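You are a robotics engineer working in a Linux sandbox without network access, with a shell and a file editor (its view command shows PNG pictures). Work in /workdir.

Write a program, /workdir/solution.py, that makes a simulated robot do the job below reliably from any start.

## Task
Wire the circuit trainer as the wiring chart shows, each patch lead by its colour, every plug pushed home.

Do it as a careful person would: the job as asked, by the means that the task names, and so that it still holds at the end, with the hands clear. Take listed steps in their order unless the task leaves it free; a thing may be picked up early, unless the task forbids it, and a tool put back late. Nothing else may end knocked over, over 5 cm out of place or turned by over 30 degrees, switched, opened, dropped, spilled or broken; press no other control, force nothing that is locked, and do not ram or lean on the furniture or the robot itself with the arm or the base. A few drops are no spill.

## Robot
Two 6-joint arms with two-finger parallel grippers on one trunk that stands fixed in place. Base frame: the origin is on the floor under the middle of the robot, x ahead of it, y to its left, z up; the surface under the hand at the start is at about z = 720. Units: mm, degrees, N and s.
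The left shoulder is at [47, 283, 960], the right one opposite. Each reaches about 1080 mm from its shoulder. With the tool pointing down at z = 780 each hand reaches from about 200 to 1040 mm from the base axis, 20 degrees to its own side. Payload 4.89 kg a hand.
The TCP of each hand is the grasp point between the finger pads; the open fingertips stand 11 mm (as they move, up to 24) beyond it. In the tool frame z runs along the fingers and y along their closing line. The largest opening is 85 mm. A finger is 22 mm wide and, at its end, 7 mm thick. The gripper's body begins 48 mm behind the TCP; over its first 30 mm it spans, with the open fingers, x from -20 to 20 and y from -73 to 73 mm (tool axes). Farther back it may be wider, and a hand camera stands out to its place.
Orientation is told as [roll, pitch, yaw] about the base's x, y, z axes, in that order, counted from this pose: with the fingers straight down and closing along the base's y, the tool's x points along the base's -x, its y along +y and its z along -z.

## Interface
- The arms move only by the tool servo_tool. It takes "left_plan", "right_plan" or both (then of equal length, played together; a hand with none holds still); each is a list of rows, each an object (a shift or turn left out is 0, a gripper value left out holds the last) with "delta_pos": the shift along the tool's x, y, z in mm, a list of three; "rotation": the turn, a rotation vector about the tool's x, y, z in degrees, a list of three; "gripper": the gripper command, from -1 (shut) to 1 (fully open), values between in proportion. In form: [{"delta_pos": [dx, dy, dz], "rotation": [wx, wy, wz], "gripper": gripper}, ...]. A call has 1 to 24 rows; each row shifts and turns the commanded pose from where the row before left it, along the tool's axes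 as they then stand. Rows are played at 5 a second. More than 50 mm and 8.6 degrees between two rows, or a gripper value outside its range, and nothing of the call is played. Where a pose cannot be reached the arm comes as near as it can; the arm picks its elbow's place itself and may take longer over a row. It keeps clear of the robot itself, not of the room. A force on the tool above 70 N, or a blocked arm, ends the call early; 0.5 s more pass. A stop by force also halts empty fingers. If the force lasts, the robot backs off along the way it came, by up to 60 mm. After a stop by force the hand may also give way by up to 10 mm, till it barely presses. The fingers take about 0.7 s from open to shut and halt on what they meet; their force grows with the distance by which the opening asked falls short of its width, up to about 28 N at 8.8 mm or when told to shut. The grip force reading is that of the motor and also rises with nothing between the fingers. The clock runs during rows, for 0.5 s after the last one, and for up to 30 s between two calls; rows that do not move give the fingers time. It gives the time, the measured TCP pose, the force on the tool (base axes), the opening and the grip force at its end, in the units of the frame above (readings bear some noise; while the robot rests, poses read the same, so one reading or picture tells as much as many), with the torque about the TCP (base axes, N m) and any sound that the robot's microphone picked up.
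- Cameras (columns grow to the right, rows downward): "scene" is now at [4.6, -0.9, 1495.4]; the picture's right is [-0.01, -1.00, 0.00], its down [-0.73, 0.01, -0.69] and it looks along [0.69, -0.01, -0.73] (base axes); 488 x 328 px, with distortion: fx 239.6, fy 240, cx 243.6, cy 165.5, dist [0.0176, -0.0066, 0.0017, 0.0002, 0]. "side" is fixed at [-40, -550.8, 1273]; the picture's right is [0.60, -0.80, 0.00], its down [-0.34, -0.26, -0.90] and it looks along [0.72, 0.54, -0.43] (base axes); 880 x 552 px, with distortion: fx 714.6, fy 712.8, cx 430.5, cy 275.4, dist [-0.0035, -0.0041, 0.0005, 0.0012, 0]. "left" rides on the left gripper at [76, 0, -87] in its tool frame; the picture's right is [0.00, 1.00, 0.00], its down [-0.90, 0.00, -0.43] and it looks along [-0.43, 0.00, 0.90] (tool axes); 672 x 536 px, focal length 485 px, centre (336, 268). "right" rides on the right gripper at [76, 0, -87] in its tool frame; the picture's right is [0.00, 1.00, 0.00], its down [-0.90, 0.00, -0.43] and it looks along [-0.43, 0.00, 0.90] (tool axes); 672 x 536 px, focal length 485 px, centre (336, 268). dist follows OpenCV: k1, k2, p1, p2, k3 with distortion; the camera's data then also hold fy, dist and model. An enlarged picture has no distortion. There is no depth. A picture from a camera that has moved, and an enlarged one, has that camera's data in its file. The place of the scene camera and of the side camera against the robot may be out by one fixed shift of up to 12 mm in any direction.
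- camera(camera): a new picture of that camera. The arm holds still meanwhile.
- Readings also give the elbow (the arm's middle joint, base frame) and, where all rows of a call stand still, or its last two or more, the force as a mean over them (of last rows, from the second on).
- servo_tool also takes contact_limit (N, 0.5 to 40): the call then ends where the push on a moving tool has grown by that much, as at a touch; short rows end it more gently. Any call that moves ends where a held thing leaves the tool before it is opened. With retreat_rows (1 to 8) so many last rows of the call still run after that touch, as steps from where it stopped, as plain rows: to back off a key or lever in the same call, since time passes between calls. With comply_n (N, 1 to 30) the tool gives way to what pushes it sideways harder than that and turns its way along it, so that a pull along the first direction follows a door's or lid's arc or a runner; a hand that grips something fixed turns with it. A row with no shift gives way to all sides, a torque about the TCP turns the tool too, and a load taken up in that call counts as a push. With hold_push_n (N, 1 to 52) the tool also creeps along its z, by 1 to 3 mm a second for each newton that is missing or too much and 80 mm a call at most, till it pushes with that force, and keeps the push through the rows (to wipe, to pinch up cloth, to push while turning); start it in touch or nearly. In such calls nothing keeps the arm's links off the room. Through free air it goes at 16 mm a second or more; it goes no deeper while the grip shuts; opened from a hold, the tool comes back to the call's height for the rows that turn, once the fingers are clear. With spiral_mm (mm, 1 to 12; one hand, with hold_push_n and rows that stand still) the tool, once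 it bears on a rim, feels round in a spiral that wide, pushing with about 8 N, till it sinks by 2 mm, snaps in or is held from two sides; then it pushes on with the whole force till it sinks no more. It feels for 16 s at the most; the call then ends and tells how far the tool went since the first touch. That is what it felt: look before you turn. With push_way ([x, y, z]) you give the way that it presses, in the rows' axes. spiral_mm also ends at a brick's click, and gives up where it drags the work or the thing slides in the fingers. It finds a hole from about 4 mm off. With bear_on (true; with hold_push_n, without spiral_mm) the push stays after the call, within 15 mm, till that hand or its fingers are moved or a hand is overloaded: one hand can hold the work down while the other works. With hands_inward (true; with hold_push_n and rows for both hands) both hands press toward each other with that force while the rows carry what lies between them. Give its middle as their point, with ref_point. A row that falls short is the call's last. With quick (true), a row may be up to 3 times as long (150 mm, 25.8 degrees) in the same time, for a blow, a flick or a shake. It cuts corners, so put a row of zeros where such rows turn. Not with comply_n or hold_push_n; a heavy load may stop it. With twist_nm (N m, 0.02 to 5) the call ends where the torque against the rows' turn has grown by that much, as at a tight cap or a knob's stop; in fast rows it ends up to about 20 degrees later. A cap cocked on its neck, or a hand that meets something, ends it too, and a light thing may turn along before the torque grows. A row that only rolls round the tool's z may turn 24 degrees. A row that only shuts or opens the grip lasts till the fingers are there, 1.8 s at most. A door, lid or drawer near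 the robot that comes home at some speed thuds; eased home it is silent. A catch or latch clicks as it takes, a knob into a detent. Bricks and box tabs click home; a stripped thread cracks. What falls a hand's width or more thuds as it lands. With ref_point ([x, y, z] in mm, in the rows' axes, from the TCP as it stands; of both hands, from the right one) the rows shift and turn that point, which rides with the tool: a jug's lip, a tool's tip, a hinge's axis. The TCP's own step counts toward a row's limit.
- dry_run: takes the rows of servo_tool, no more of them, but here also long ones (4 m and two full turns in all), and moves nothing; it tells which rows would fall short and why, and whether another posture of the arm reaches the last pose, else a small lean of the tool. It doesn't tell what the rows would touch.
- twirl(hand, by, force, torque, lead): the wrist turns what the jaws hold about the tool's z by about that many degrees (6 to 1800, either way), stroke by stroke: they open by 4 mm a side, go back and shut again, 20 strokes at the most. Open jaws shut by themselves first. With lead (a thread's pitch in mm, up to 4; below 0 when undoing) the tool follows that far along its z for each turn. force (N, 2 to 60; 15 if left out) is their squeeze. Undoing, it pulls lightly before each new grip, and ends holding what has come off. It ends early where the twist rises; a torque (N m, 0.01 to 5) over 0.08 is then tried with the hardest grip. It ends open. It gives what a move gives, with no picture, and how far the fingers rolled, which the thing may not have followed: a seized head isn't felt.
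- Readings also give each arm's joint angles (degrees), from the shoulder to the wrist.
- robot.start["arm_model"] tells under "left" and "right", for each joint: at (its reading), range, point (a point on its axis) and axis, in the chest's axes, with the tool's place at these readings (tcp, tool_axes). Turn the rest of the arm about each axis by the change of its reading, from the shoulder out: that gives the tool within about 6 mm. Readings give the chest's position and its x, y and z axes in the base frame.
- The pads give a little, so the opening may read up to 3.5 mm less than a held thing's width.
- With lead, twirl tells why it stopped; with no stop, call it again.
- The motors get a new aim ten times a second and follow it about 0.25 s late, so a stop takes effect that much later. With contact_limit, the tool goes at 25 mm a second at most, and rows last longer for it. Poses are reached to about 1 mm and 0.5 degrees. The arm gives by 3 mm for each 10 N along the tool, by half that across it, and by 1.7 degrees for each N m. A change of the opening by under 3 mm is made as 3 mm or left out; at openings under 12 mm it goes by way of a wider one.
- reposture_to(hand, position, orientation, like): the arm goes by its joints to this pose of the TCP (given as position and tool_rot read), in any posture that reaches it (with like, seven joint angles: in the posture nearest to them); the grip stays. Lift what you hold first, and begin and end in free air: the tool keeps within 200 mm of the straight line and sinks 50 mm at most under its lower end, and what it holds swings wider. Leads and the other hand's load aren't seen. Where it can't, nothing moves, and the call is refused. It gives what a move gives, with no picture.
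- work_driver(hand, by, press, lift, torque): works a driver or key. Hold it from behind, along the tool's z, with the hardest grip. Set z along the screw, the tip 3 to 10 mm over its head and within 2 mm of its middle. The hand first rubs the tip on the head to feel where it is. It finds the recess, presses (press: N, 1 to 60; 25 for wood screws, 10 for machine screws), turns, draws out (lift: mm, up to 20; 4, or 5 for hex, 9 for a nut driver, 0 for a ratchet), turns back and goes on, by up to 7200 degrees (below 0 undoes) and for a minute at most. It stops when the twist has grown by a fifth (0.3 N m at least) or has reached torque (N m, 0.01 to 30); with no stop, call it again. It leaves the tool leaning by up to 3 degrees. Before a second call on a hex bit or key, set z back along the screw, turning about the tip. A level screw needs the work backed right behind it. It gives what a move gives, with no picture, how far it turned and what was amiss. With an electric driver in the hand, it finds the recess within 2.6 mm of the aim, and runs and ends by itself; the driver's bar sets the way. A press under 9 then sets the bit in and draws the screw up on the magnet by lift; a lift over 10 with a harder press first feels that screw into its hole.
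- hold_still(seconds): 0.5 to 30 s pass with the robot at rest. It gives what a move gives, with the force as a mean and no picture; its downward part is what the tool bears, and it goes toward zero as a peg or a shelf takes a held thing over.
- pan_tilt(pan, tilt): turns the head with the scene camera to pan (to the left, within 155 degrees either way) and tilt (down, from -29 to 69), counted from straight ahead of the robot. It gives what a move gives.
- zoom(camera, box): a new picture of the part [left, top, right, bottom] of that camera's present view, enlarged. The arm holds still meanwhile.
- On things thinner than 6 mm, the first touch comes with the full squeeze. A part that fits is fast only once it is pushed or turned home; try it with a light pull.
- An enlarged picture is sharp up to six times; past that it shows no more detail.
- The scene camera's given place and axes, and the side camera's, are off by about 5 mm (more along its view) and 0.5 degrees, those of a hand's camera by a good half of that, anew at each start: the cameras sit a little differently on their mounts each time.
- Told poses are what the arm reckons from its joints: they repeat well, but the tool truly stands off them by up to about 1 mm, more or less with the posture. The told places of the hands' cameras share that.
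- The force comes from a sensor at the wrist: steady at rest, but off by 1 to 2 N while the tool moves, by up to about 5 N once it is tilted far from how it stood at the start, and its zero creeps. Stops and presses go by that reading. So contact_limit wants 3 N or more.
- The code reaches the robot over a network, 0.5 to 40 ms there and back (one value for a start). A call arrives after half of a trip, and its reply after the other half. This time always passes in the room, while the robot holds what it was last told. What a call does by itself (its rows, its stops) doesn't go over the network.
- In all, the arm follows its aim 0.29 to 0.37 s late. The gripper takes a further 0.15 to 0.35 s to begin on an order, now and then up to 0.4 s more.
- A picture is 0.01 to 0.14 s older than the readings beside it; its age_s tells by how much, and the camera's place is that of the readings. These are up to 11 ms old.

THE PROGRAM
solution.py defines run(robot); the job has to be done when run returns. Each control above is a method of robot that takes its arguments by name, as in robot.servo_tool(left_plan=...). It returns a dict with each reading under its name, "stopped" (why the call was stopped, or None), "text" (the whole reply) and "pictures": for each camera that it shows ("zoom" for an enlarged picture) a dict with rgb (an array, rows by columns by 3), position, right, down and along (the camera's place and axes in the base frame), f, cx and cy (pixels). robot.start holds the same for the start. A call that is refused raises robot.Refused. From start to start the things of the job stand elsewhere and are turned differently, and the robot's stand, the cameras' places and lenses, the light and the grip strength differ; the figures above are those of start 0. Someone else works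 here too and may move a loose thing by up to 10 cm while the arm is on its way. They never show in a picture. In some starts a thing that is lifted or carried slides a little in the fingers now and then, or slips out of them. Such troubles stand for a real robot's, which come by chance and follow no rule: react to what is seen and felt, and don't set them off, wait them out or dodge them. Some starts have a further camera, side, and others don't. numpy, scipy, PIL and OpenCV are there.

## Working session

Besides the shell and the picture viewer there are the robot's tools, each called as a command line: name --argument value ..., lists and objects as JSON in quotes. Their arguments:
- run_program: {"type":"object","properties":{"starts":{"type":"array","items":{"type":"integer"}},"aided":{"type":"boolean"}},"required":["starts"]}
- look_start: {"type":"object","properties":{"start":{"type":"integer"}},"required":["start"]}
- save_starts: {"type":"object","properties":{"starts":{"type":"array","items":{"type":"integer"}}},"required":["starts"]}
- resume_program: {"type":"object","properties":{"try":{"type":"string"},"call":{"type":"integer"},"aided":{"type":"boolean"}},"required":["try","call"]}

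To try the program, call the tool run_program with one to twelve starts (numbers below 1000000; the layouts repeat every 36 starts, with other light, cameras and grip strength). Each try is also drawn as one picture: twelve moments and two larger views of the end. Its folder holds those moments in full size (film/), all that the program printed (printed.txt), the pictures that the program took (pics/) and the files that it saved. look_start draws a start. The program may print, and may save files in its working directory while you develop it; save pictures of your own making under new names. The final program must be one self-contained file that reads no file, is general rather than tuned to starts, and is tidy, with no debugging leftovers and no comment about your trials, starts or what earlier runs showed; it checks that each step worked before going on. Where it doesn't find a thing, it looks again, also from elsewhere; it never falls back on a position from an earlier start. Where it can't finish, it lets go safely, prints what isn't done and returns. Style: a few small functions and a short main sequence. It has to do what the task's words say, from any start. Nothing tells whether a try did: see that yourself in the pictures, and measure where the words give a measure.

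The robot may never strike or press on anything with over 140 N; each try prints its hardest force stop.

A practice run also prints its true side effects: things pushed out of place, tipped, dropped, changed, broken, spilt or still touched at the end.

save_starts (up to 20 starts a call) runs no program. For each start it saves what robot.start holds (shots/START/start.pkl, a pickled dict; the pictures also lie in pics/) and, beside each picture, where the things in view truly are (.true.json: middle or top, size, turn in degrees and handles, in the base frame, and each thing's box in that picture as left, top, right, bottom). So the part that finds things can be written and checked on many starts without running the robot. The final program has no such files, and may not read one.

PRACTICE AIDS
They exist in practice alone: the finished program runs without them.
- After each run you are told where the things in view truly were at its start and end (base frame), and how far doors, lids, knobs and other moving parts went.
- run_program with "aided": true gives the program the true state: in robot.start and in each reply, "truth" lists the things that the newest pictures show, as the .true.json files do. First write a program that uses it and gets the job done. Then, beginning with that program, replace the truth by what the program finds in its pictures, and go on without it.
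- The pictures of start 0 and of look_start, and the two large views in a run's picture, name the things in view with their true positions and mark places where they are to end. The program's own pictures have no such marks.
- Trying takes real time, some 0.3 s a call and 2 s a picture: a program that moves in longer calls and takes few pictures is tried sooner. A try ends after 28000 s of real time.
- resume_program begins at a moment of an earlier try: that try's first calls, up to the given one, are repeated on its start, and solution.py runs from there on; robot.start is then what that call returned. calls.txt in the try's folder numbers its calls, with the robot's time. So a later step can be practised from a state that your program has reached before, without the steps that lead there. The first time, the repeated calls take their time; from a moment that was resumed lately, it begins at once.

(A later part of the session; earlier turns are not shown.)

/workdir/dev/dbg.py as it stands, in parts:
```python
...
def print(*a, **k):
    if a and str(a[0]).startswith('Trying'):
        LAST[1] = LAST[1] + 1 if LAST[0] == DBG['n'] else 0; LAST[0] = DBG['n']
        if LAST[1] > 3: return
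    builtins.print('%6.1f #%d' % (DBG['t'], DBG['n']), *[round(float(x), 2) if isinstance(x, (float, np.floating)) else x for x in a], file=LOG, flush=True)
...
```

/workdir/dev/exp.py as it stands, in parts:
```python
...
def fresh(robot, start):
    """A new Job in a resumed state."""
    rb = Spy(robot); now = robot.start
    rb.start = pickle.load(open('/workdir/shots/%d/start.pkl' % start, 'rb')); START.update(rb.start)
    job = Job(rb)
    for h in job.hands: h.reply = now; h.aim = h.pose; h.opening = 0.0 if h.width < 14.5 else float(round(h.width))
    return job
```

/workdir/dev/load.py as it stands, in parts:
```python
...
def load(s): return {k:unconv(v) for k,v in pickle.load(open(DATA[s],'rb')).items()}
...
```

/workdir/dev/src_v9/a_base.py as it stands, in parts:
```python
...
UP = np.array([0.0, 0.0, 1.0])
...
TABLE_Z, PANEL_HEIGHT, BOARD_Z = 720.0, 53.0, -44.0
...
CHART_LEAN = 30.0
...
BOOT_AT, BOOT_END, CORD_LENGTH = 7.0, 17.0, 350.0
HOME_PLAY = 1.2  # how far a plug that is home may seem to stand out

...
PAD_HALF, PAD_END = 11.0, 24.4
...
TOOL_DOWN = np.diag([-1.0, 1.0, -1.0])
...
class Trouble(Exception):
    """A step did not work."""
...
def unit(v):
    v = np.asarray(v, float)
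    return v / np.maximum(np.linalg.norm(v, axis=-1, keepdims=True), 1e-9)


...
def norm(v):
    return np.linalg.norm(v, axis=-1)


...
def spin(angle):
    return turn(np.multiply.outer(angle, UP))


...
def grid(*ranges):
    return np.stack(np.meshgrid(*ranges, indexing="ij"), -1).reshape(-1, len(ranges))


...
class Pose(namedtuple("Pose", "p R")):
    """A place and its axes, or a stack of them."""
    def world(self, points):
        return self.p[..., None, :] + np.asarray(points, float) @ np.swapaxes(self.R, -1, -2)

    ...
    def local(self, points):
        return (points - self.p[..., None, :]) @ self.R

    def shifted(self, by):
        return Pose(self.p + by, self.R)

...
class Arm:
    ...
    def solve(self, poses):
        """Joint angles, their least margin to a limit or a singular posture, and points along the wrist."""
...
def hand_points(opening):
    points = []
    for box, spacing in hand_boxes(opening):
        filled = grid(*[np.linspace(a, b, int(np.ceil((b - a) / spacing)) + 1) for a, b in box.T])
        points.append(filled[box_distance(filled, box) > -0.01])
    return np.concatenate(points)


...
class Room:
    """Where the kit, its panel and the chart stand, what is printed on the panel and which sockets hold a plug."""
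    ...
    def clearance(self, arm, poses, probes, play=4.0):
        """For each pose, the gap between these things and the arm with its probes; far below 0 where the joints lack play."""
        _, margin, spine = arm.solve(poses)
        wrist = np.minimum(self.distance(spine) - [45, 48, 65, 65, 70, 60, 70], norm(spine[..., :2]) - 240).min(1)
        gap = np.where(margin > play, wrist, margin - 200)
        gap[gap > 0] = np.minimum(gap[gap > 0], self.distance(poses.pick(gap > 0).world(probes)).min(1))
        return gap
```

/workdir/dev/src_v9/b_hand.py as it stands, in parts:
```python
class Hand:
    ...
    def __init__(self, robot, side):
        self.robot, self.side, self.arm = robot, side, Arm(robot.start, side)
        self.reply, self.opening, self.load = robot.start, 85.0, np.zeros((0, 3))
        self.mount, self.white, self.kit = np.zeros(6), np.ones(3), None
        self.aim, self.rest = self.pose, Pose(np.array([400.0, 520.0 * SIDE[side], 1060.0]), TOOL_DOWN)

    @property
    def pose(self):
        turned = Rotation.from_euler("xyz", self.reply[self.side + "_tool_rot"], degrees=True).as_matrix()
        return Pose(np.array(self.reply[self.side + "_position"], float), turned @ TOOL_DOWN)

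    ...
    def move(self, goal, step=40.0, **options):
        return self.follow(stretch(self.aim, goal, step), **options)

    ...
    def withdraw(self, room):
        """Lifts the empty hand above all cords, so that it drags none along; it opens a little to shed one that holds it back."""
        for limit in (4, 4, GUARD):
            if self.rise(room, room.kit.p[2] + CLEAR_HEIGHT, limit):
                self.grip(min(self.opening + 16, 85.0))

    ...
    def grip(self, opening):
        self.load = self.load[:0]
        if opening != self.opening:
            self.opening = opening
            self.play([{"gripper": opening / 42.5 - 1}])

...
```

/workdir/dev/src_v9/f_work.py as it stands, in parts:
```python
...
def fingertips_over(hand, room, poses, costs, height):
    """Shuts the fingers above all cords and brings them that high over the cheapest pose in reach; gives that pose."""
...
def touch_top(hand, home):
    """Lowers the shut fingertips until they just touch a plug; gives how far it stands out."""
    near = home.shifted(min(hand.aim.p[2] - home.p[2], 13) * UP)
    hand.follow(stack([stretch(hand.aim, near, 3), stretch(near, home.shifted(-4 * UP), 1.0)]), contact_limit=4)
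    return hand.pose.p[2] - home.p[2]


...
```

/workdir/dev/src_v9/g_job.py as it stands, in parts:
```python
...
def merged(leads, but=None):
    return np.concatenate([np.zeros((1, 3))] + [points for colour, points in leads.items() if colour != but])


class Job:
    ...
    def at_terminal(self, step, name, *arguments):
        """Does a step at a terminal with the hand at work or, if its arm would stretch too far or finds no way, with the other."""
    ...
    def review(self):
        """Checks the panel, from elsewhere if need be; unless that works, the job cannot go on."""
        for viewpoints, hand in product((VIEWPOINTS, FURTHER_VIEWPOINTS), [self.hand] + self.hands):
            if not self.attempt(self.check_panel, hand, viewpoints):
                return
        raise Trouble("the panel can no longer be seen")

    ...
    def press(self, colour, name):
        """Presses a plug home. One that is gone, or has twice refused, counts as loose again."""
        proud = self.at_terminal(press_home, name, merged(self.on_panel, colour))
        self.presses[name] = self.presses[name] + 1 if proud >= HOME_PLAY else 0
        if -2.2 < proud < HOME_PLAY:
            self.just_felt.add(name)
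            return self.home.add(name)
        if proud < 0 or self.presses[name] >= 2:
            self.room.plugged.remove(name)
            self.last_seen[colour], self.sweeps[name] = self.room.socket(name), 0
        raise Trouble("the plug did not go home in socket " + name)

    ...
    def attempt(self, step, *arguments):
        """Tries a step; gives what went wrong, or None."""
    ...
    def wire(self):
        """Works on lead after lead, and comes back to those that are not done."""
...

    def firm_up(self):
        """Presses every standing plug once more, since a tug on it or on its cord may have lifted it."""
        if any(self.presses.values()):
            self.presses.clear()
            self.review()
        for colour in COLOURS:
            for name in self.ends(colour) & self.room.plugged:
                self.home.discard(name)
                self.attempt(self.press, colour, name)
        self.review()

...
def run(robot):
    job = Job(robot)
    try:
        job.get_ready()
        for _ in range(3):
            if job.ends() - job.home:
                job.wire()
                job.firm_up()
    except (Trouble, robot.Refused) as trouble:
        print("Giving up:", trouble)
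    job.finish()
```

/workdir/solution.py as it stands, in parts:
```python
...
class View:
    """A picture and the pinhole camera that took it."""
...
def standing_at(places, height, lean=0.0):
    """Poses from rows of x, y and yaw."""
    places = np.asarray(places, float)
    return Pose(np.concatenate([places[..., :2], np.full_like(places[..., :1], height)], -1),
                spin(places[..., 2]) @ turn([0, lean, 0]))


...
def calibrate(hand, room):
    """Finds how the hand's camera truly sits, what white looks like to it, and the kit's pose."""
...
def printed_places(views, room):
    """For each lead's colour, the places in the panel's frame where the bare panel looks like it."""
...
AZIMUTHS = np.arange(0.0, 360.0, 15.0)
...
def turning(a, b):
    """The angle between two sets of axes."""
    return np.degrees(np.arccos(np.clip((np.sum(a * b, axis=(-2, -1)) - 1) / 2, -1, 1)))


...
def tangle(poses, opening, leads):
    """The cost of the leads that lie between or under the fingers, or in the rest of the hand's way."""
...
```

```bash
cd /workdir && grep -l " 143.0 #108" runs/053_*/dbg.txt; for s in 149 153; do echo == $s; grep "PANEL\|WIPE\|SOFT\|Trying\|UNHOOK\|HELD\|SWEEP\|PLAN\|drawn" runs/053_start$s/dbg.txt | cut -c1-125; done; grep -A14 " 143.0 #108" runs/053_*/dbg.txt | cut -c1-140 | tail -8
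```

```text
runs/053_start151/dbg.txt
== 149
  61.7 #56 e0 PANEL v14 home    
  77.5 #71 e14 PLAN l black 90,246,-38 -> None slack 10 cost 14.5/6.5 tilt 0
 149.7 #111 e22 PLAN l black -51,218,-38 -> 96 lean 59 cost 7.8/7.3 tilt 30
 238.7 #159 e28 PANEL v31 home 96    
 250.7 #172 e41 PLAN l black 86,184,-33 -> None slack 199 cost 20.2/12.2 tilt 52
 263.1 #178 Trying again: the fingers did not close on the plug
 283.3 #193 e42 PANEL v39 home 96    
 304.1 #216 e57 PLAN l black 86,183,-34 -> None slack 205 cost 19.0/11.0 tilt 4
 350.3 #232   HELD BACK at -190,-34,107 F 3,3,-2 open 28.0 limit 4
 352.9 #234   HELD BACK at -188,-33,114 F 5,4,-4 open 44.0 limit 4
 378.8 #260 e65 PLAN l black -78,44,16 -> 13 lean 14 cost 2.7/1.8 tilt 12
 452.6 #308 e76 PLAN l black -97,236,-38 -> 13 lean 45 cost 5.9/5.0 tilt 45
 652.4 #421 Trying again: the pin did not find socket 13
 666.6 #434 e81 PANEL v68 home  PROUD 96  slid -12,-6,5
 694.1 #442 Trying again: the plug did not go home in socket 96
 709.3 #457 e91 PANEL v72 home    slid -12,-6,5
 733.6 #483 e106 PLAN r black -166,-120,-38 -> 96 lean 44 cost 4.3/3.7 tilt 45
 822.8 #530 e112 PANEL v85 home 96    slid -12,-6,5
 846.7 #555 e127 PLAN l black -140,22,-37 -> None slack 10 cost 11.4/3.4 tilt 33
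 914.4 #597 e137 PLAN l black -109,228,-36 -> 13 lean 45 cost 4.8/3.8 tilt 40
1002.4 #644 e143 PANEL v106 home 13 96    slid -12,-6,5
1013.6 #657 e156 PLAN l red 79,361,-38 -> L lean 29 cost 2.9/2.0 tilt 60
1104.7 #702 e162 PANEL v116 home 13 96 L    slid -12,-6,5
1115.7 #715 e175 PLAN l red 55,289,-11 -> 95 lean 0 cost 0.9/0.7 tilt 1
1207.0 #765 e181 PANEL v126 home 13 95 96 L    slid -12,-6,5
1231.6 #792 e196 PLAN r yellow 82,-249,-36 -> None slack 198 cost 18.7/10.7 tilt 41
1298.9 #830 e202 PLAN r yellow 9,-202,-36 -> 14 lean 29 cost 2.1/1.4 tilt 53
1389.7 #879 e208 PANEL v147 home 13 14 95 96 L    slid -11,-6,5
1400.9 #892 e219 PLAN r yellow 53,-190,-13 -> A1 lean 0 cost 2.3/1.4 tilt 62
1476.0 #938 e225 PANEL v157 home 13 14 95 96 A1 L    slid -11,-6,5
1487.3 #951 e236 PLAN r blue 53,-291,-10 -> A2 lean 14 cost 2.9/0.8 tilt 16
1570.5 #996 e242 PANEL v167 home 13 14 95 96 A1 A2 L    slid -11,-6,5
1581.7 #1009 e253 PLAN r blue 86,-332,-37 -> None slack 96 cost 15.9/7.9 tilt 0
1656.0 #1054 e259 PLAN r blue -46,-230,-37 -> N lean 45 cost 8.5/8.0 tilt 46
1694.9 #1069 Trying again: the right hand did not arrive (stopped in row 4 (right hand): the held thing left the tool; the co
1712.5 #1084 e263 PANEL v184 home 13 14 95 96 A1 L  PROUD A2  slid -11,-6,5
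1758.2 #1108 e273 PANEL v188 home 13 14 95 96 A1 A2 L    slid -11,-6,5
1773.9 #1123 e284 PLAN l blue -66,81,12 -> N lean 45 cost 3.4/3.1 tilt 28
1848.1 #1168 e290 PANEL v198 home 13 14 95 96 A1 A2 L N    slid -11,-6,5
2041.9 #1262 e307 PANEL v202 home 13 14 95 96 A1 A2 L N    slid -11,-6,5
== 153
  58.8 #56 e0 PANEL v14 home    
  74.5 #71 e14 PLAN l black 98,268,-37 -> 96 lean 59 cost 6.1/3.7 tilt 25
 147.5 #104   SOFT 6.6/0N 5.9/10N off [0.1 0.2]
 153.6 #106   WIPE [-0.  1.  0.] ends [-0.9  0.8 -0.2]
 180.9 #129 e20 PANEL v24 home 96    
 191.7 #142 e33 PLAN l black 86,182,-37 -> 13 lean 59 cost 5.7/4.7 tilt 33
 275.4 #183   SOFT 5.2/1N 4.5/9N off [0.8 0. ]
 281.4 #185   WIPE [0. 1. 0.] ends [-0.9  0.7  0.3]
 307.5 #208 e39 PANEL v34 home 13 96   cov N:1 
 318.7 #221 e52 PLAN l red 56,290,-11 -> L lean 0 cost 2.7/0.7 tilt 0
 387.2 #258   SOFT 6.2/1N 5.4/10N off [ 1.1 -0.5]
 393.9 #261   WIPE [ 0.  1. -0.] ends [-4.8 -6.4  7.2]
 425.5 #284 e58 PANEL v44 home 13 96 L   cov N:1 
 436.6 #297 e71 PLAN l red 11,312,-37 -> 95 lean 44 cost 6.9/4.0 tilt 45
 543.2 #359 e77 PANEL v54 home 13 95 96 L   cov N:1 
 568.7 #386 e92 PLAN r yellow 54,-240,-10 -> 14 lean 0 cost 0.7/0.7 tilt 1
 655.2 #432 e98 PANEL v68 home 13 14 95 96 L   cov N:7 
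 666.6 #445 e109 PLAN r yellow 54,-194,-9 -> A1 lean 29 cost 1.4/0.8 tilt 30
 753.6 #499 e115 PANEL v78 home 13 14 95 96 A1 L   cov N:7 
 753.6 #499 e124 SWEEP N
 782.4 #506   HELD BACK at -68,143,76 F -0,-3,-1 open 0.0 limit 4
 784.9 #508   HELD BACK at -67,141,84 F 0,-5,-2 open 16.0 limit 4
 789.7 #510   HELD BACK at -67,139,122 F 0,-4,-4 open 32.0 limit 12.0
 793.0 #512   HELD BACK at -67,138,120 F 1,-5,-4 open 48.0 limit 4
 809.2 #527 e125 PANEL v82 home 13 14 95 96 A1 L    slid -12,23,-6
 820.1 #540 e136 PLAN r blue 65,-379,-41 -> A2 lean 30 cost 2.0/1.7 tilt 38
 904.9 #585 e142 PANEL v92 home 13 14 95 96 A1 A2 L    slid -12,23,-6
 915.8 #598 e153 PLAN r blue -14,-206,-37 -> N lean 45 cost 4.7/3.8 tilt 45
 957.2 #614   UNHOOK at -77,137,114 F -2,-2,-0 anchor -86,-95,0
 969.6 #618   HELD BACK at 91,3,182 F -3,-2,-1 open 0.0 limit 4
 969.6 #618     drawn to 91,3,182 F -3,-2,-1
1008.9 #632 Trying again: the right hand did not arrive (stopped in row 2 (right hand): the force on the tool changed by as m
1021.7 #645 e157 PANEL v101 home 13 14 95 96 A1 L  PROUD A2  slid -12,23,-6
1067.9 #669 e167 PANEL v105 home 13 14 95 96 A1 A2 L    slid -12,23,-6
1105.4 #709 e182 PLAN r blue -170,101,-37 -> N lean 44 cost 11.1/7.9 tilt 43
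1191.8 #760 e188 PANEL v122 home 13 95 96 A1 A2 L N  PROUD 14  slid -12,23,-6
1214.7 #765   SOFT 3.2/2N 2.1/9N off [0.4 0.5]
1221.7 #768   WIPE [-0.  1.  0.] ends [-0.9  0.1 -0.4]
1245.1 #789 e198 PANEL v126 home 13 14 95 96 A1 A2 L N    slid -12,23,-6
1432.1 #884 e215 PANEL v130 home 13 14 95 96 A1 A2 L N    slid -11,23,-6
runs/053_start151/dbg.txt- 179.4 #123       firm 1.1/1N 0.2/10N off [-0.  -0.6]
runs/053_start151/dbg.txt- 180.6 #124       force [-2.1  0.9 15.8] z -0.4 w 0.0
runs/053_start151/dbg.txt- 181.8 #125       force [-2.7  1.7 20.9] z -0.4 w 0.0
runs/053_start151/dbg.txt- 186.3 #128     pressed 96 l -0.23
runs/053_start151/dbg.txt- 203.4 #142       stand L fill 0.21 s0.46 [-0.9  0.2 -0.8]
runs/053_start151/dbg.txt- 203.4 #142       stand 96 fill 1.00 s0.82 [ 0.3  0.5 -3. ]
runs/053_start151/dbg.txt- 203.4 #142 e22 PANEL v27 home 96    
runs/053_start151/dbg.txt- 207.8 #144     drift [ 2.1 -0.5 -0.6]
```

```bash
cd /workdir && grep "PANEL\|WIPE\|SOFT\|Trying\|UNHOOK\|HELD\|SWEEP\|PLAN\|drawn\|set in\|pressed\|pop" runs/053_start139/dbg.txt | cut -c1-125 | sed -n 1,200p | awk '$1>900'
```

```text
1008.4 #597   set in N pecks 12 at 2.6 -0.3 depth 18.4 boot -7,7,0
1017.6 #603 Trying again: the right hand did not arrive (stopped in row 10 (right hand): the force on the tool changed by as 
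1035.6 #618 e169 PANEL v106 home 13 14 95 96 A1 A2 L  PROUD N  
1061.3 #626     pressed N r -4.25
1061.3 #626 Trying again: the plug did not go home in socket N
1076.2 #641 e179 PANEL v110 home 13 14 95 96 A1 A2 L    
1091.8 #656 e190 PLAN l blue -56,102,6 -> N lean 45 cost 3.6/3.0 tilt 43
1310.9 #773 Trying again: the pin did not find socket N
1319.3 #777 Trying again: the left hand did not arrive (out of reach)
1327.4 #789 e196 PANEL v120 home 13 14 95 96 A1 L  PROUD A2  
1355.7 #799     pressed A2 l -0.31
1370.0 #813 e206 PANEL v124 home 13 14 95 96 A1 A2 L    
1399.1 #840 Trying again: there is no clear way for the left hand
1416.8 #854 e219 PANEL v135 home 13 14 95 96 A1 A2 L    
1436.3 #872 e230 PLAN l blue -76,-296,-38 -> N lean 59 cost 7.9/3.9 tilt 29
1491.6 #891   set in N pecks 1 at 0.8 0.6 depth 18.8 boot -7,7,-0
1515.2 #902     pressed N l -3.91
1515.2 #902 Trying again: the plug did not go home in socket N
1532.9 #917 e236 PANEL v145 home 13 14 95 96 A1 A2 L    
1543.8 #930 e247 PLAN l blue -49,108,7 -> None slack 45 cost 12.8/4.8 tilt 19
1576.7 #940   UNHOOK at -119,-269,90 F 1,0,0 anchor -61,-125,0
1593.5 #944     drawn to 106,-196,264 F -0,-0,-2
1644.9 #976 e254 PLAN r blue -108,-293,-33 -> None slack 10 cost 14.9/4.4 tilt 16
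1660.1 #982 Trying again: the fingers did not close on the plug
1682.9 #997 e255 PANEL v160 home 13 14 95 96 A1 A2 L    
1694.8 #1010 e266 PLAN r blue -107,-292,-33 -> N lean 59 cost 12.7/11.5 tilt 47
1707.8 #1017 Trying again: the fingers did not close on the plug
1728.8 #1032 e268 PANEL v169 home 13 14 95 96 A1 A2 L    
1740.5 #1045 e279 PLAN r blue -106,-316,-33 -> N lean 59 cost 13.7/12.2 tilt 47
1799.2 #1067   set in N pecks 2 at -0.7 0.6 depth 9.3 boot -5,-9,-0
1816.6 #1075   SOFT 7.8/3N 6.3/9N off [0.2 0.1]
1822.9 #1077   WIPE [ 0.  1. -0.] ends [ 0.1 -0.1 -0.5]
1839.3 #1088     pressed N r 1.35
1839.3 #1088 Trying again: the plug did not go home in socket N
1855.2 #1103 e285 PANEL v179 home 13 14 95 96 A1 A2 L  PROUD N  
1875.2 #1108   SOFT 5.2/3N 3.8/8N off [0.2 0.3]
1881.5 #1110   WIPE [ 0.  1. -0.] ends [ 0.1 -0.1 -0.2]
1898.0 #1121     pressed N r 1.35
1898.0 #1121 Trying again: the plug did not go home in socket N
1912.7 #1136 e295 PANEL v183 home 13 14 95 96 A1 A2 L    
1940.4 #1162 e308 PLAN l blue -62,125,16 -> None lean 45 cost 11.5/3.5 tilt 39
2042.7 #1217 e315 PLAN r blue -53,-317,-37 -> N lean 59 cost 6.7/4.6 tilt 30
2115.3 #1247   set in N pecks 4 at 0.6 -0.1 depth 9.8 boot -5,9,0
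2143.7 #1262     pressed N r -0.35
2158.0 #1276 e321 PANEL v204 home 13 14 95 96 A1 A2 L N    
2186.2 #1286     pressed 95 r -0.55
2207.2 #1296     pressed L r -0.35
2232.6 #1306     pressed 13 r -0.65
2255.2 #1316     pressed 96 r -0.55
2277.7 #1326     pressed 14 r -0.45
2298.8 #1336     pressed A1 r -0.45
2318.1 #1346     pressed A2 r -0.45
2346.2 #1356     pressed N r -0.35
2360.1 #1370 e338 PANEL v208 home 13 14 95 96 A1 A2 L N    
```

```bash
cd /workdir && python - <<'E'
p='src/a_base.py'; s=open(p).read()
s=s.replace("HOME_PLAY = 1.2  # how far a plug that is home may seem to stand out","HOME_PLAY = 0.9  # how much higher than the others a plug that is home may seem"); open(p,'w').write(s)
p='src/b_hand.py'; s=open(p).read()
s=s.replace("        self.mount, self.white, self.kit = np.zeros(6), np.ones(3), None\n","        self.mount, self.white, self.kit = np.zeros(6), np.ones(3), None\n        self.home_levels = [0.3]  # how far plugs that are home seem to stand out to this hand\n"); open(p,'w').write(s)
p='src/g_job.py'; s=open(p).read()
s=s.replace('''        proud = self.at_terminal(press_home, name, merged(self.on_panel, colour))
''','''        level = self.at_terminal(press_home, name, merged(self.on_panel, colour))
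        proud = level - np.median(self.hand.home_levels)
''')
s=s.replace('''            self.just_felt.add(name)
''','''            self.hand.home_levels.append(level)
            self.just_felt.add(name)
''')
s=s.replace('''    def firm_up(self):
''','''    def put_back(self):
        """Returns the trainer to its place if tugs on the cords have slid it far."""
        for _ in range(3):
            if norm(self.room.slid.p) > 30:
                self.attempt(slide_back, self.hand, self.room, merged(self.on_panel))
                self.review()

    def firm_up(self):
''')
s=s.replace('''                job.wire()
''','''                job.wire()
                job.put_back()
''')
open(p,'w').write(s)
p='src/f_work.py'; s=open(p).read()
s+='''

def slide_back(hand, room, leads):
    """Draws the trainer back to where it stood, with the shut fingertips pressed on a bare spot near its middle."""
    spots = grid([-40, -20, 0], np.arange(-30, 31, 10), AZIMUTHS)
    poses = Pose(room.panel.world(spots * [1, 1, 0] + PAD_END * UP), spin(spots[:, 2]) @ TOOL_DOWN)
    way = room.kit.p - room.panel.p
    free = (room.clearance(hand.arm, poses.shifted(10 * UP), hand_points(13.0)) > 8) & (hand.arm.solve(poses.shifted(way))[1] > 4)
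    costs = tangle(poses, 0.0, leads) + 0.1 * np.abs(np.cross(poses.p - room.panel.p, unit(way))[:, 2])
    costs += 0.005 * turning(poses.R, hand.aim.R) - 0.02 * (poses.p - room.panel.p) @ unit(way)
    if abs(touch_top(hand, fingertips_over(hand, room, poses, np.where(free, costs, np.inf), 55))) > 2:
        raise Trouble("the fingertips did not reach the bare panel")
    hand.move(hand.aim.shifted(-10 * UP), step=2)
    hand.move(hand.aim.shifted(way), step=3)
    hand.move(hand.pose.shifted(10 * UP), step=5)
    hand.withdraw(room)
'''
open(p,'w').write(s)
E
cat > dev/x1.py <<'E'
def body(robot):
    job = fresh(robot, 128); hand = job.hand = job.hands[1]
    hand.move(hand.aim.shifted(120 * UP)); hand.grip(85.0)
    room = job.room = Room(standing_at([618, 50, 0], 773.0), standing_at([800, 109, 0], TABLE_Z, CHART_LEAN))
    room.plugged = {'L', '95', '96', '13', '14', 'A1', 'N', 'A2'}
    job.wiring = {'red': ('L', '95'), 'black': ('13', '96'), 'yellow': ('A1', '14'), 'blue': ('N', 'A2')}
    import json
    sight = []
    for n in (31, 35, 38, 42, 46, 49):
        j = json.load(open('/workdir/runs/047_start128/pics/%03d_right.json' % n)); j['rgb'] = cv2.imread('/workdir/runs/047_start128/pics/%03d_right.png' % n)[..., ::-1]
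        sight.append(View(j, hand))
    it = iter(sight); hand.look = lambda *a, **k: next(it); calibrate(hand, room); del hand.look
    views = []
    for n in (56, 59, 63, 66):
        j = json.load(open('/workdir/runs/047_start128/pics/%03d_right.json' % n)); j['rgb'] = cv2.imread('/workdir/runs/047_start128/pics/%03d_right.png' % n)[..., ::-1]
        views.append(View(j, hand))
    room.prints = printed_places(views, room)
    job.review()
    for shift in ([-45, -35, 0], [0, 45, 0], [-40, 50, 0]):
        kit, panel = room.kit, room.panel
        room.kit = kit.shifted(np.array(shift, float)); room.slid = Pose(room.kit.local(panel.p[None])[0], room.kit.R.T @ panel.R)
        job.attempt(slide_back, hand, room, merged(job.on_panel))
        room.kit = kit; room.slid = Pose(room.kit.local(panel.p[None])[0], room.kit.R.T @ panel.R)
        job.review()
        if shift[0] != -40: job.put_back()
    builtins.print(''.join(l[:130] + '\n' for l in open('dbg.txt').read().splitlines() if 'drift' not in l and 'stand' not in l and 'look' not in l)[-2500:].replace('PROUD ', ''))
E
cat src/*.py dev/dbg.py dev/exp.py dev/x1.py > solution.py && python -m py_compile solution.py
```

```text
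(no output)
```

resume_program --try "047_start128" --call 886

```text
start 128: the program ran to its end; ended at 1567 s after 80 calls; force stops 0; side effects: none; picture: runs/054_start128/film.png
truly, at the start (base frame, mm): red patch lead middle [641.0, 331.0, 741.0]; red patch plug middle [673.0, 385.0, 757.0], turned -90.0 degrees; red patch plug middle [701.0, 324.0, 735.0], turned 5.0 degrees; black patch lead middle [656.0, 244.0, 740.0]; black patch plug middle [736.0, 303.0, 726.0], turned -6.0 degrees; black patch plug middle [757.0, 181.0, 726.0], turned -14.0 degrees; yellow patch lead middle [711.0, -127.0, 783.0]; yellow patch plug middle [737.0, -138.0, 726.0], turned -1.0 degrees; yellow patch plug middle [717.0, -189.0, 735.0], turned 25.0 degrees; blue patch lead middle [650.0, -261.0, 738.0]; blue patch plug middle [703.0, -222.0, 735.0], turned 2.0 degrees; blue patch plug middle [653.0, -314.0, 735.0], turned 90.0 degrees; circuit trainer middle [618.0, 50.0, 778.0], turned -90.0 degrees; trainer kit board middle [563.0, 50.0, 733.0], turned -90.0 degrees; wiring chart middle [881.0, 109.0, 853.0], turned -90.0 degrees
truly, at the end (base frame, mm): red patch lead middle [591.0, 162.0, 779.0]; red patch plug middle [580.0, 170.0, 783.0], turned -41.0 degrees; red patch plug middle [580.0, 101.0, 783.0], turned 155.0 degrees; black patch lead middle [572.0, 107.0, 786.0]; black patch plug middle [536.0, 100.0, 783.0], turned -95.0 degrees; black patch plug middle [580.0, -15.0, 783.0], turned 162.0 degrees; yellow patch lead middle [498.0, -5.0, 763.0]; yellow patch plug middle [580.0, -80.0, 783.0], turned 170.0 degrees; yellow patch plug middle [536.0, -15.0, 783.0], turned -73.0 degrees; blue patch lead middle [555.0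, -3.0, 796.0]; blue patch plug middle [536.0, 170.0, 783.0], turned 4.0 degrees; blue patch plug middle [537.0, -80.0, 783.0], turned -66.0 degrees; circuit trainer middle [598.0, 45.0, 778.0], turned -90.0 degrees; trainer kit board middle [561.0, 54.0, 733.0], turned -90.0 degrees; wiring chart middle [881.0, 109.0, 853.0], turned -90.0 degrees
1420.6 #14 e0 PANEL v10 home  9695N1314A1A2L  
1424.8 #15       force [-0.5 -0.4 -0.5] z 198.6 w 0.0
1446.6 #20       force [-5.7 -3.3 22.1] z -34.3 w 0.0
1451.2 #21       force [14.5 19.  14.6] z -34.1 w 0.0
1470.0 #36 e9 PANEL v14 home  9695N1314A1A2L  slid -18,-16,0
1474.2 #37       force [ 0.   0.2 -0.6] z 198.4 w 0.0
1495.9 #42       force [-4.5 -3.5 21.1] z -34.2 w 0.0
1500.9 #43       force [ -5.3 -11.6  21.5] z -34.3 w 0.0
1519.5 #58 e18 PANEL v18 home  9695N1314A1A2L  slid -18,-16,0
1523.7 #59       force [ 0.1  0.  -0.4] z 198.3 w 0.0
1543.8 #64       force [-4.5 -4.3 21.8] z -34.2 w 0.0
1549.2 #65       force [  0.6 -12.9  20.6] z -34.1 w 0.0
1567.4 #80 e27 PANEL v22 home  9695N1314A1A2L  slid -20,-5,0
```

```bash
cd /workdir && ls -la . src dev && wc -l src/*.py && diff -r dev/src_v9 src
```

```text
.:
total 144
drwxr-xr-x   9 agent agent   4096 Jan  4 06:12 .
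drwxr-xr-x  22 root  root    4096 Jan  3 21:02 ..
drwxr-xr-x   2 agent agent   4096 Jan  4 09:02 __pycache__
drwxr-xr-x  12 agent agent   4096 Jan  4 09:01 dev
drwxr-xr-x   2 agent agent   4096 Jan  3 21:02 pics
drwxr-xr-x 177 agent agent   4096 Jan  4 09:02 runs
drwxr-xr-x  44 agent agent   4096 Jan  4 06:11 shots
-rw-r--r--   1 agent agent 103060 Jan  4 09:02 solution.py
drwxr-xr-x   2 agent agent   4096 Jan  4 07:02 src
drwxr-xr-x   3 agent agent   4096 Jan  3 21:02 start0

dev:
total 20200
drwxr-xr-x 12 agent agent    4096 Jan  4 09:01 .
drwxr-xr-x  9 agent agent    4096 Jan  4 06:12 ..
-rw-r--r--  1 agent agent 1674766 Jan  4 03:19 a.png
-rw-r--r--  1 agent agent 1040111 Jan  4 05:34 b128.png
-rw-r--r--  1 agent agent  947885 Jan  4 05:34 b133.png
-rw-r--r--  1 agent agent    2718 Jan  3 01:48 ba.py
-rw-r--r--  1 agent agent 1046172 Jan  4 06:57 c128.png
-rw-r--r--  1 agent agent  839398 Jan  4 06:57 c133.png
-rw-r--r--  1 agent agent    8112 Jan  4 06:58 dbg.py
-rw-r--r--  1 agent agent     316 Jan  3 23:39 e1.py
-rw-r--r--  1 agent agent     398 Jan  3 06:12 ed.py
-rw-r--r--  1 agent agent    2211 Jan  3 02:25 ev_plug.py
-rw-r--r--  1 agent agent    2642 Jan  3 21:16 exp.py
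-rw-r--r--  1 agent agent     375 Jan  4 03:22 exp1.py
-rw-r--r--  1 agent agent   87371 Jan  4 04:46 final_v8.py
-rw-r--r--  1 agent agent    1587 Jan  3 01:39 geo.py
-rw-r--r--  1 agent agent    2039 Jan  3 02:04 geo2.py
-rw-r--r--  1 agent agent    2970 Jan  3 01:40 kin.py
-rwxr-xr-x  1 agent agent     184 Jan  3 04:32 lg.sh
-rw-r--r--  1 agent agent    2056 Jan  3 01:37 lib0.py
-rw-r--r--  1 agent agent    2437 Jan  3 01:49 lib1.py
-rw-r--r--  1 agent agent    4130 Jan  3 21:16 load.py
-rwxr-xr-x  1 agent agent     153 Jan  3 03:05 mk.sh
-rw-r--r--  1 agent agent     786 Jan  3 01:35 mont.py
-rw-r--r--  1 agent agent  980861 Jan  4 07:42 n133.png
-rw-r--r--  1 agent agent     930 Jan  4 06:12 presses.py
-rw-r--r--  1 agent agent    1524 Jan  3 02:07 run_data.py
-rw-r--r--  1 agent agent     388 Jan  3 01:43 showlog.py
-rw-r--r--  1 agent agent 4693650 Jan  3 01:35 side0.png
-rw-r--r--  1 agent agent 4561654 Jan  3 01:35 side1.png
-rw-r--r--  1 agent agent 4581270 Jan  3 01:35 side2.png
drwxr-xr-x  2 agent agent    4096 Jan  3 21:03 src_v1
drwxr-xr-x  2 agent agent    4096 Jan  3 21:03 src_v2
drwxr-xr-x  2 agent agent    4096 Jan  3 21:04 src_v3
drwxr-xr-x  2 agent agent    4096 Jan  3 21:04 src_v4
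drwxr-xr-x  2 agent agent    4096 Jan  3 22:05 src_v5
drwxr-xr-x  2 agent agent    4096 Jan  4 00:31 src_v6
drwxr-xr-x  2 agent agent    4096 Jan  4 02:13 src_v7
drwxr-xr-x  2 agent agent    4096 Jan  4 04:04 src_v8
drwxr-xr-x  2 agent agent    4096 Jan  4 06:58 src_v8b
drwxr-xr-x  2 agent agent    4096 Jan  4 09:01 src_v9
-rw-r--r--  1 agent agent     786 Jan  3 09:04 stat.py
-rwxr-xr-x  1 agent agent     497 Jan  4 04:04 sum.sh
-rw-r--r--  1 agent agent     675 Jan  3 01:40 t1.py
-rw-r--r--  1 agent agent     574 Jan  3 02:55 t_chart.py
-rw-r--r--  1 agent agent     361 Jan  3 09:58 t_end.py
-rw-r--r--  1 agent agent     825 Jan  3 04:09 t_ev.py
-rw-r--r--  1 agent agent     704 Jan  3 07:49 t_g.py
-rw-r--r--  1 agent agent     773 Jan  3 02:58 t_hull.py
-rw-r--r--  1 agent agent     489 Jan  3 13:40 t_kit.py
-rw-r--r--  1 agent agent     439 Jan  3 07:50 t_look.py
-rw-r--r--  1 agent agent     749 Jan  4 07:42 t_n.py
-rw-r--r--  1 agent agent     346 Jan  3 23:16 t_p.py
-rw-r--r--  1 agent agent    1533 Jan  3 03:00 t_plan.py
-rw-r--r--  1 agent agent     499 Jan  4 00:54 t_q.py
-rw-r--r--  1 agent agent    1044 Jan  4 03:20 t_r.py
-rw-r--r--  1 agent agent     552 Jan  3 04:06 t_room.py
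-rw-r--r--  1 agent agent    1384 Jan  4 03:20 t_s.py
-rw-r--r--  1 agent agent     210 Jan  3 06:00 t_v.py
-rw-r--r--  1 agent agent     605 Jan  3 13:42 t_x.py
-rw-r--r--  1 agent agent    1750 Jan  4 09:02 x1.py

src:
total 116
drwxr-xr-x 2 agent agent  4096 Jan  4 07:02 .
drwxr-xr-x 9 agent agent  4096 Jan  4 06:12 ..
-rw-r--r-- 1 agent agent 13943 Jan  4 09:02 a_base.py
-rw-r--r-- 1 agent agent  8779 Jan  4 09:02 b_hand.py
-rw-r--r-- 1 agent agent  9171 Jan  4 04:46 c_view.py
-rw-r--r-- 1 agent agent 17015 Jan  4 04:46 d_plug.py
-rw-r--r-- 1 agent agent 11628 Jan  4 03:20 e_plan.py
-rw-r--r-- 1 agent agent 12438 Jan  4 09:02 f_work.py
-rw-r--r-- 1 agent agent 17582 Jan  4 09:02 g_job.py
  310 src/a_base.py
  171 src/b_hand.py
  171 src/c_view.py
  305 src/d_plug.py
  207 src/e_plan.py
  236 src/f_work.py
  336 src/g_job.py
 1736 total
diff -r dev/src_v9/a_base.py src/a_base.py
54c54
< HOME_PLAY = 1.2  # how far a plug that is home may seem to stand out
---
> HOME_PLAY = 0.9  # how much higher than the others a plug that is home may seem
diff -r dev/src_v9/b_hand.py src/b_hand.py
9a10
>         self.home_levels = [0.3]  # how far plugs that are home seem to stand out to this hand
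diff -r dev/src_v9/f_work.py src/f_work.py
220a221,236
> 
> 
> def slide_back(hand, room, leads):
>     """Draws the trainer back to where it stood, with the shut fingertips pressed on a bare spot near its middle."""
>     spots = grid([-40, -20, 0], np.arange(-30, 31, 10), AZIMUTHS)
>     poses = Pose(room.panel.world(spots * [1, 1, 0] + PAD_END * UP), spin(spots[:, 2]) @ TOOL_DOWN)
>     way = room.kit.p - room.panel.p
>     free = (room.clearance(hand.arm, poses.shifted(10 * UP), hand_points(13.0)) > 8) & (hand.arm.solve(poses.shifted(way))[1] > 4)
>     costs = tangle(poses, 0.0, leads) + 0.1 * np.abs(np.cross(poses.p - room.panel.p, unit(way))[:, 2])
>     costs += 0.005 * turning(poses.R, hand.aim.R) - 0.02 * (poses.p - room.panel.p) @ unit(way)
>     if abs(touch_top(hand, fingertips_over(hand, room, poses, np.where(free, costs, np.inf), 55))) > 2:
>         raise Trouble("the fingertips did not reach the bare panel")
>     hand.move(hand.aim.shifted(-10 * UP), step=2)
>     hand.move(hand.aim.shifted(way), step=3)
>     hand.move(hand.pose.shifted(10 * UP), step=5)
>     hand.withdraw(room)
diff -r dev/src_v9/g_job.py src/g_job.py
244c244,245
<         proud = self.at_terminal(press_home, name, merged(self.on_panel, colour))
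---
>         level = self.at_terminal(press_home, name, merged(self.on_panel, colour))
>         proud = level - np.median(self.hand.home_levels)
246a248
>             self.hand.home_levels.append(level)
288a291,297
>     def put_back(self):
>         """Returns the trainer to its place if tugs on the cords have slid it far."""
>         for _ in range(3):
>             if norm(self.room.slid.p) > 30:
>                 self.attempt(slide_back, self.hand, self.room, merged(self.on_panel))
>                 self.review()
> 
322a332
>                 job.put_back()
```

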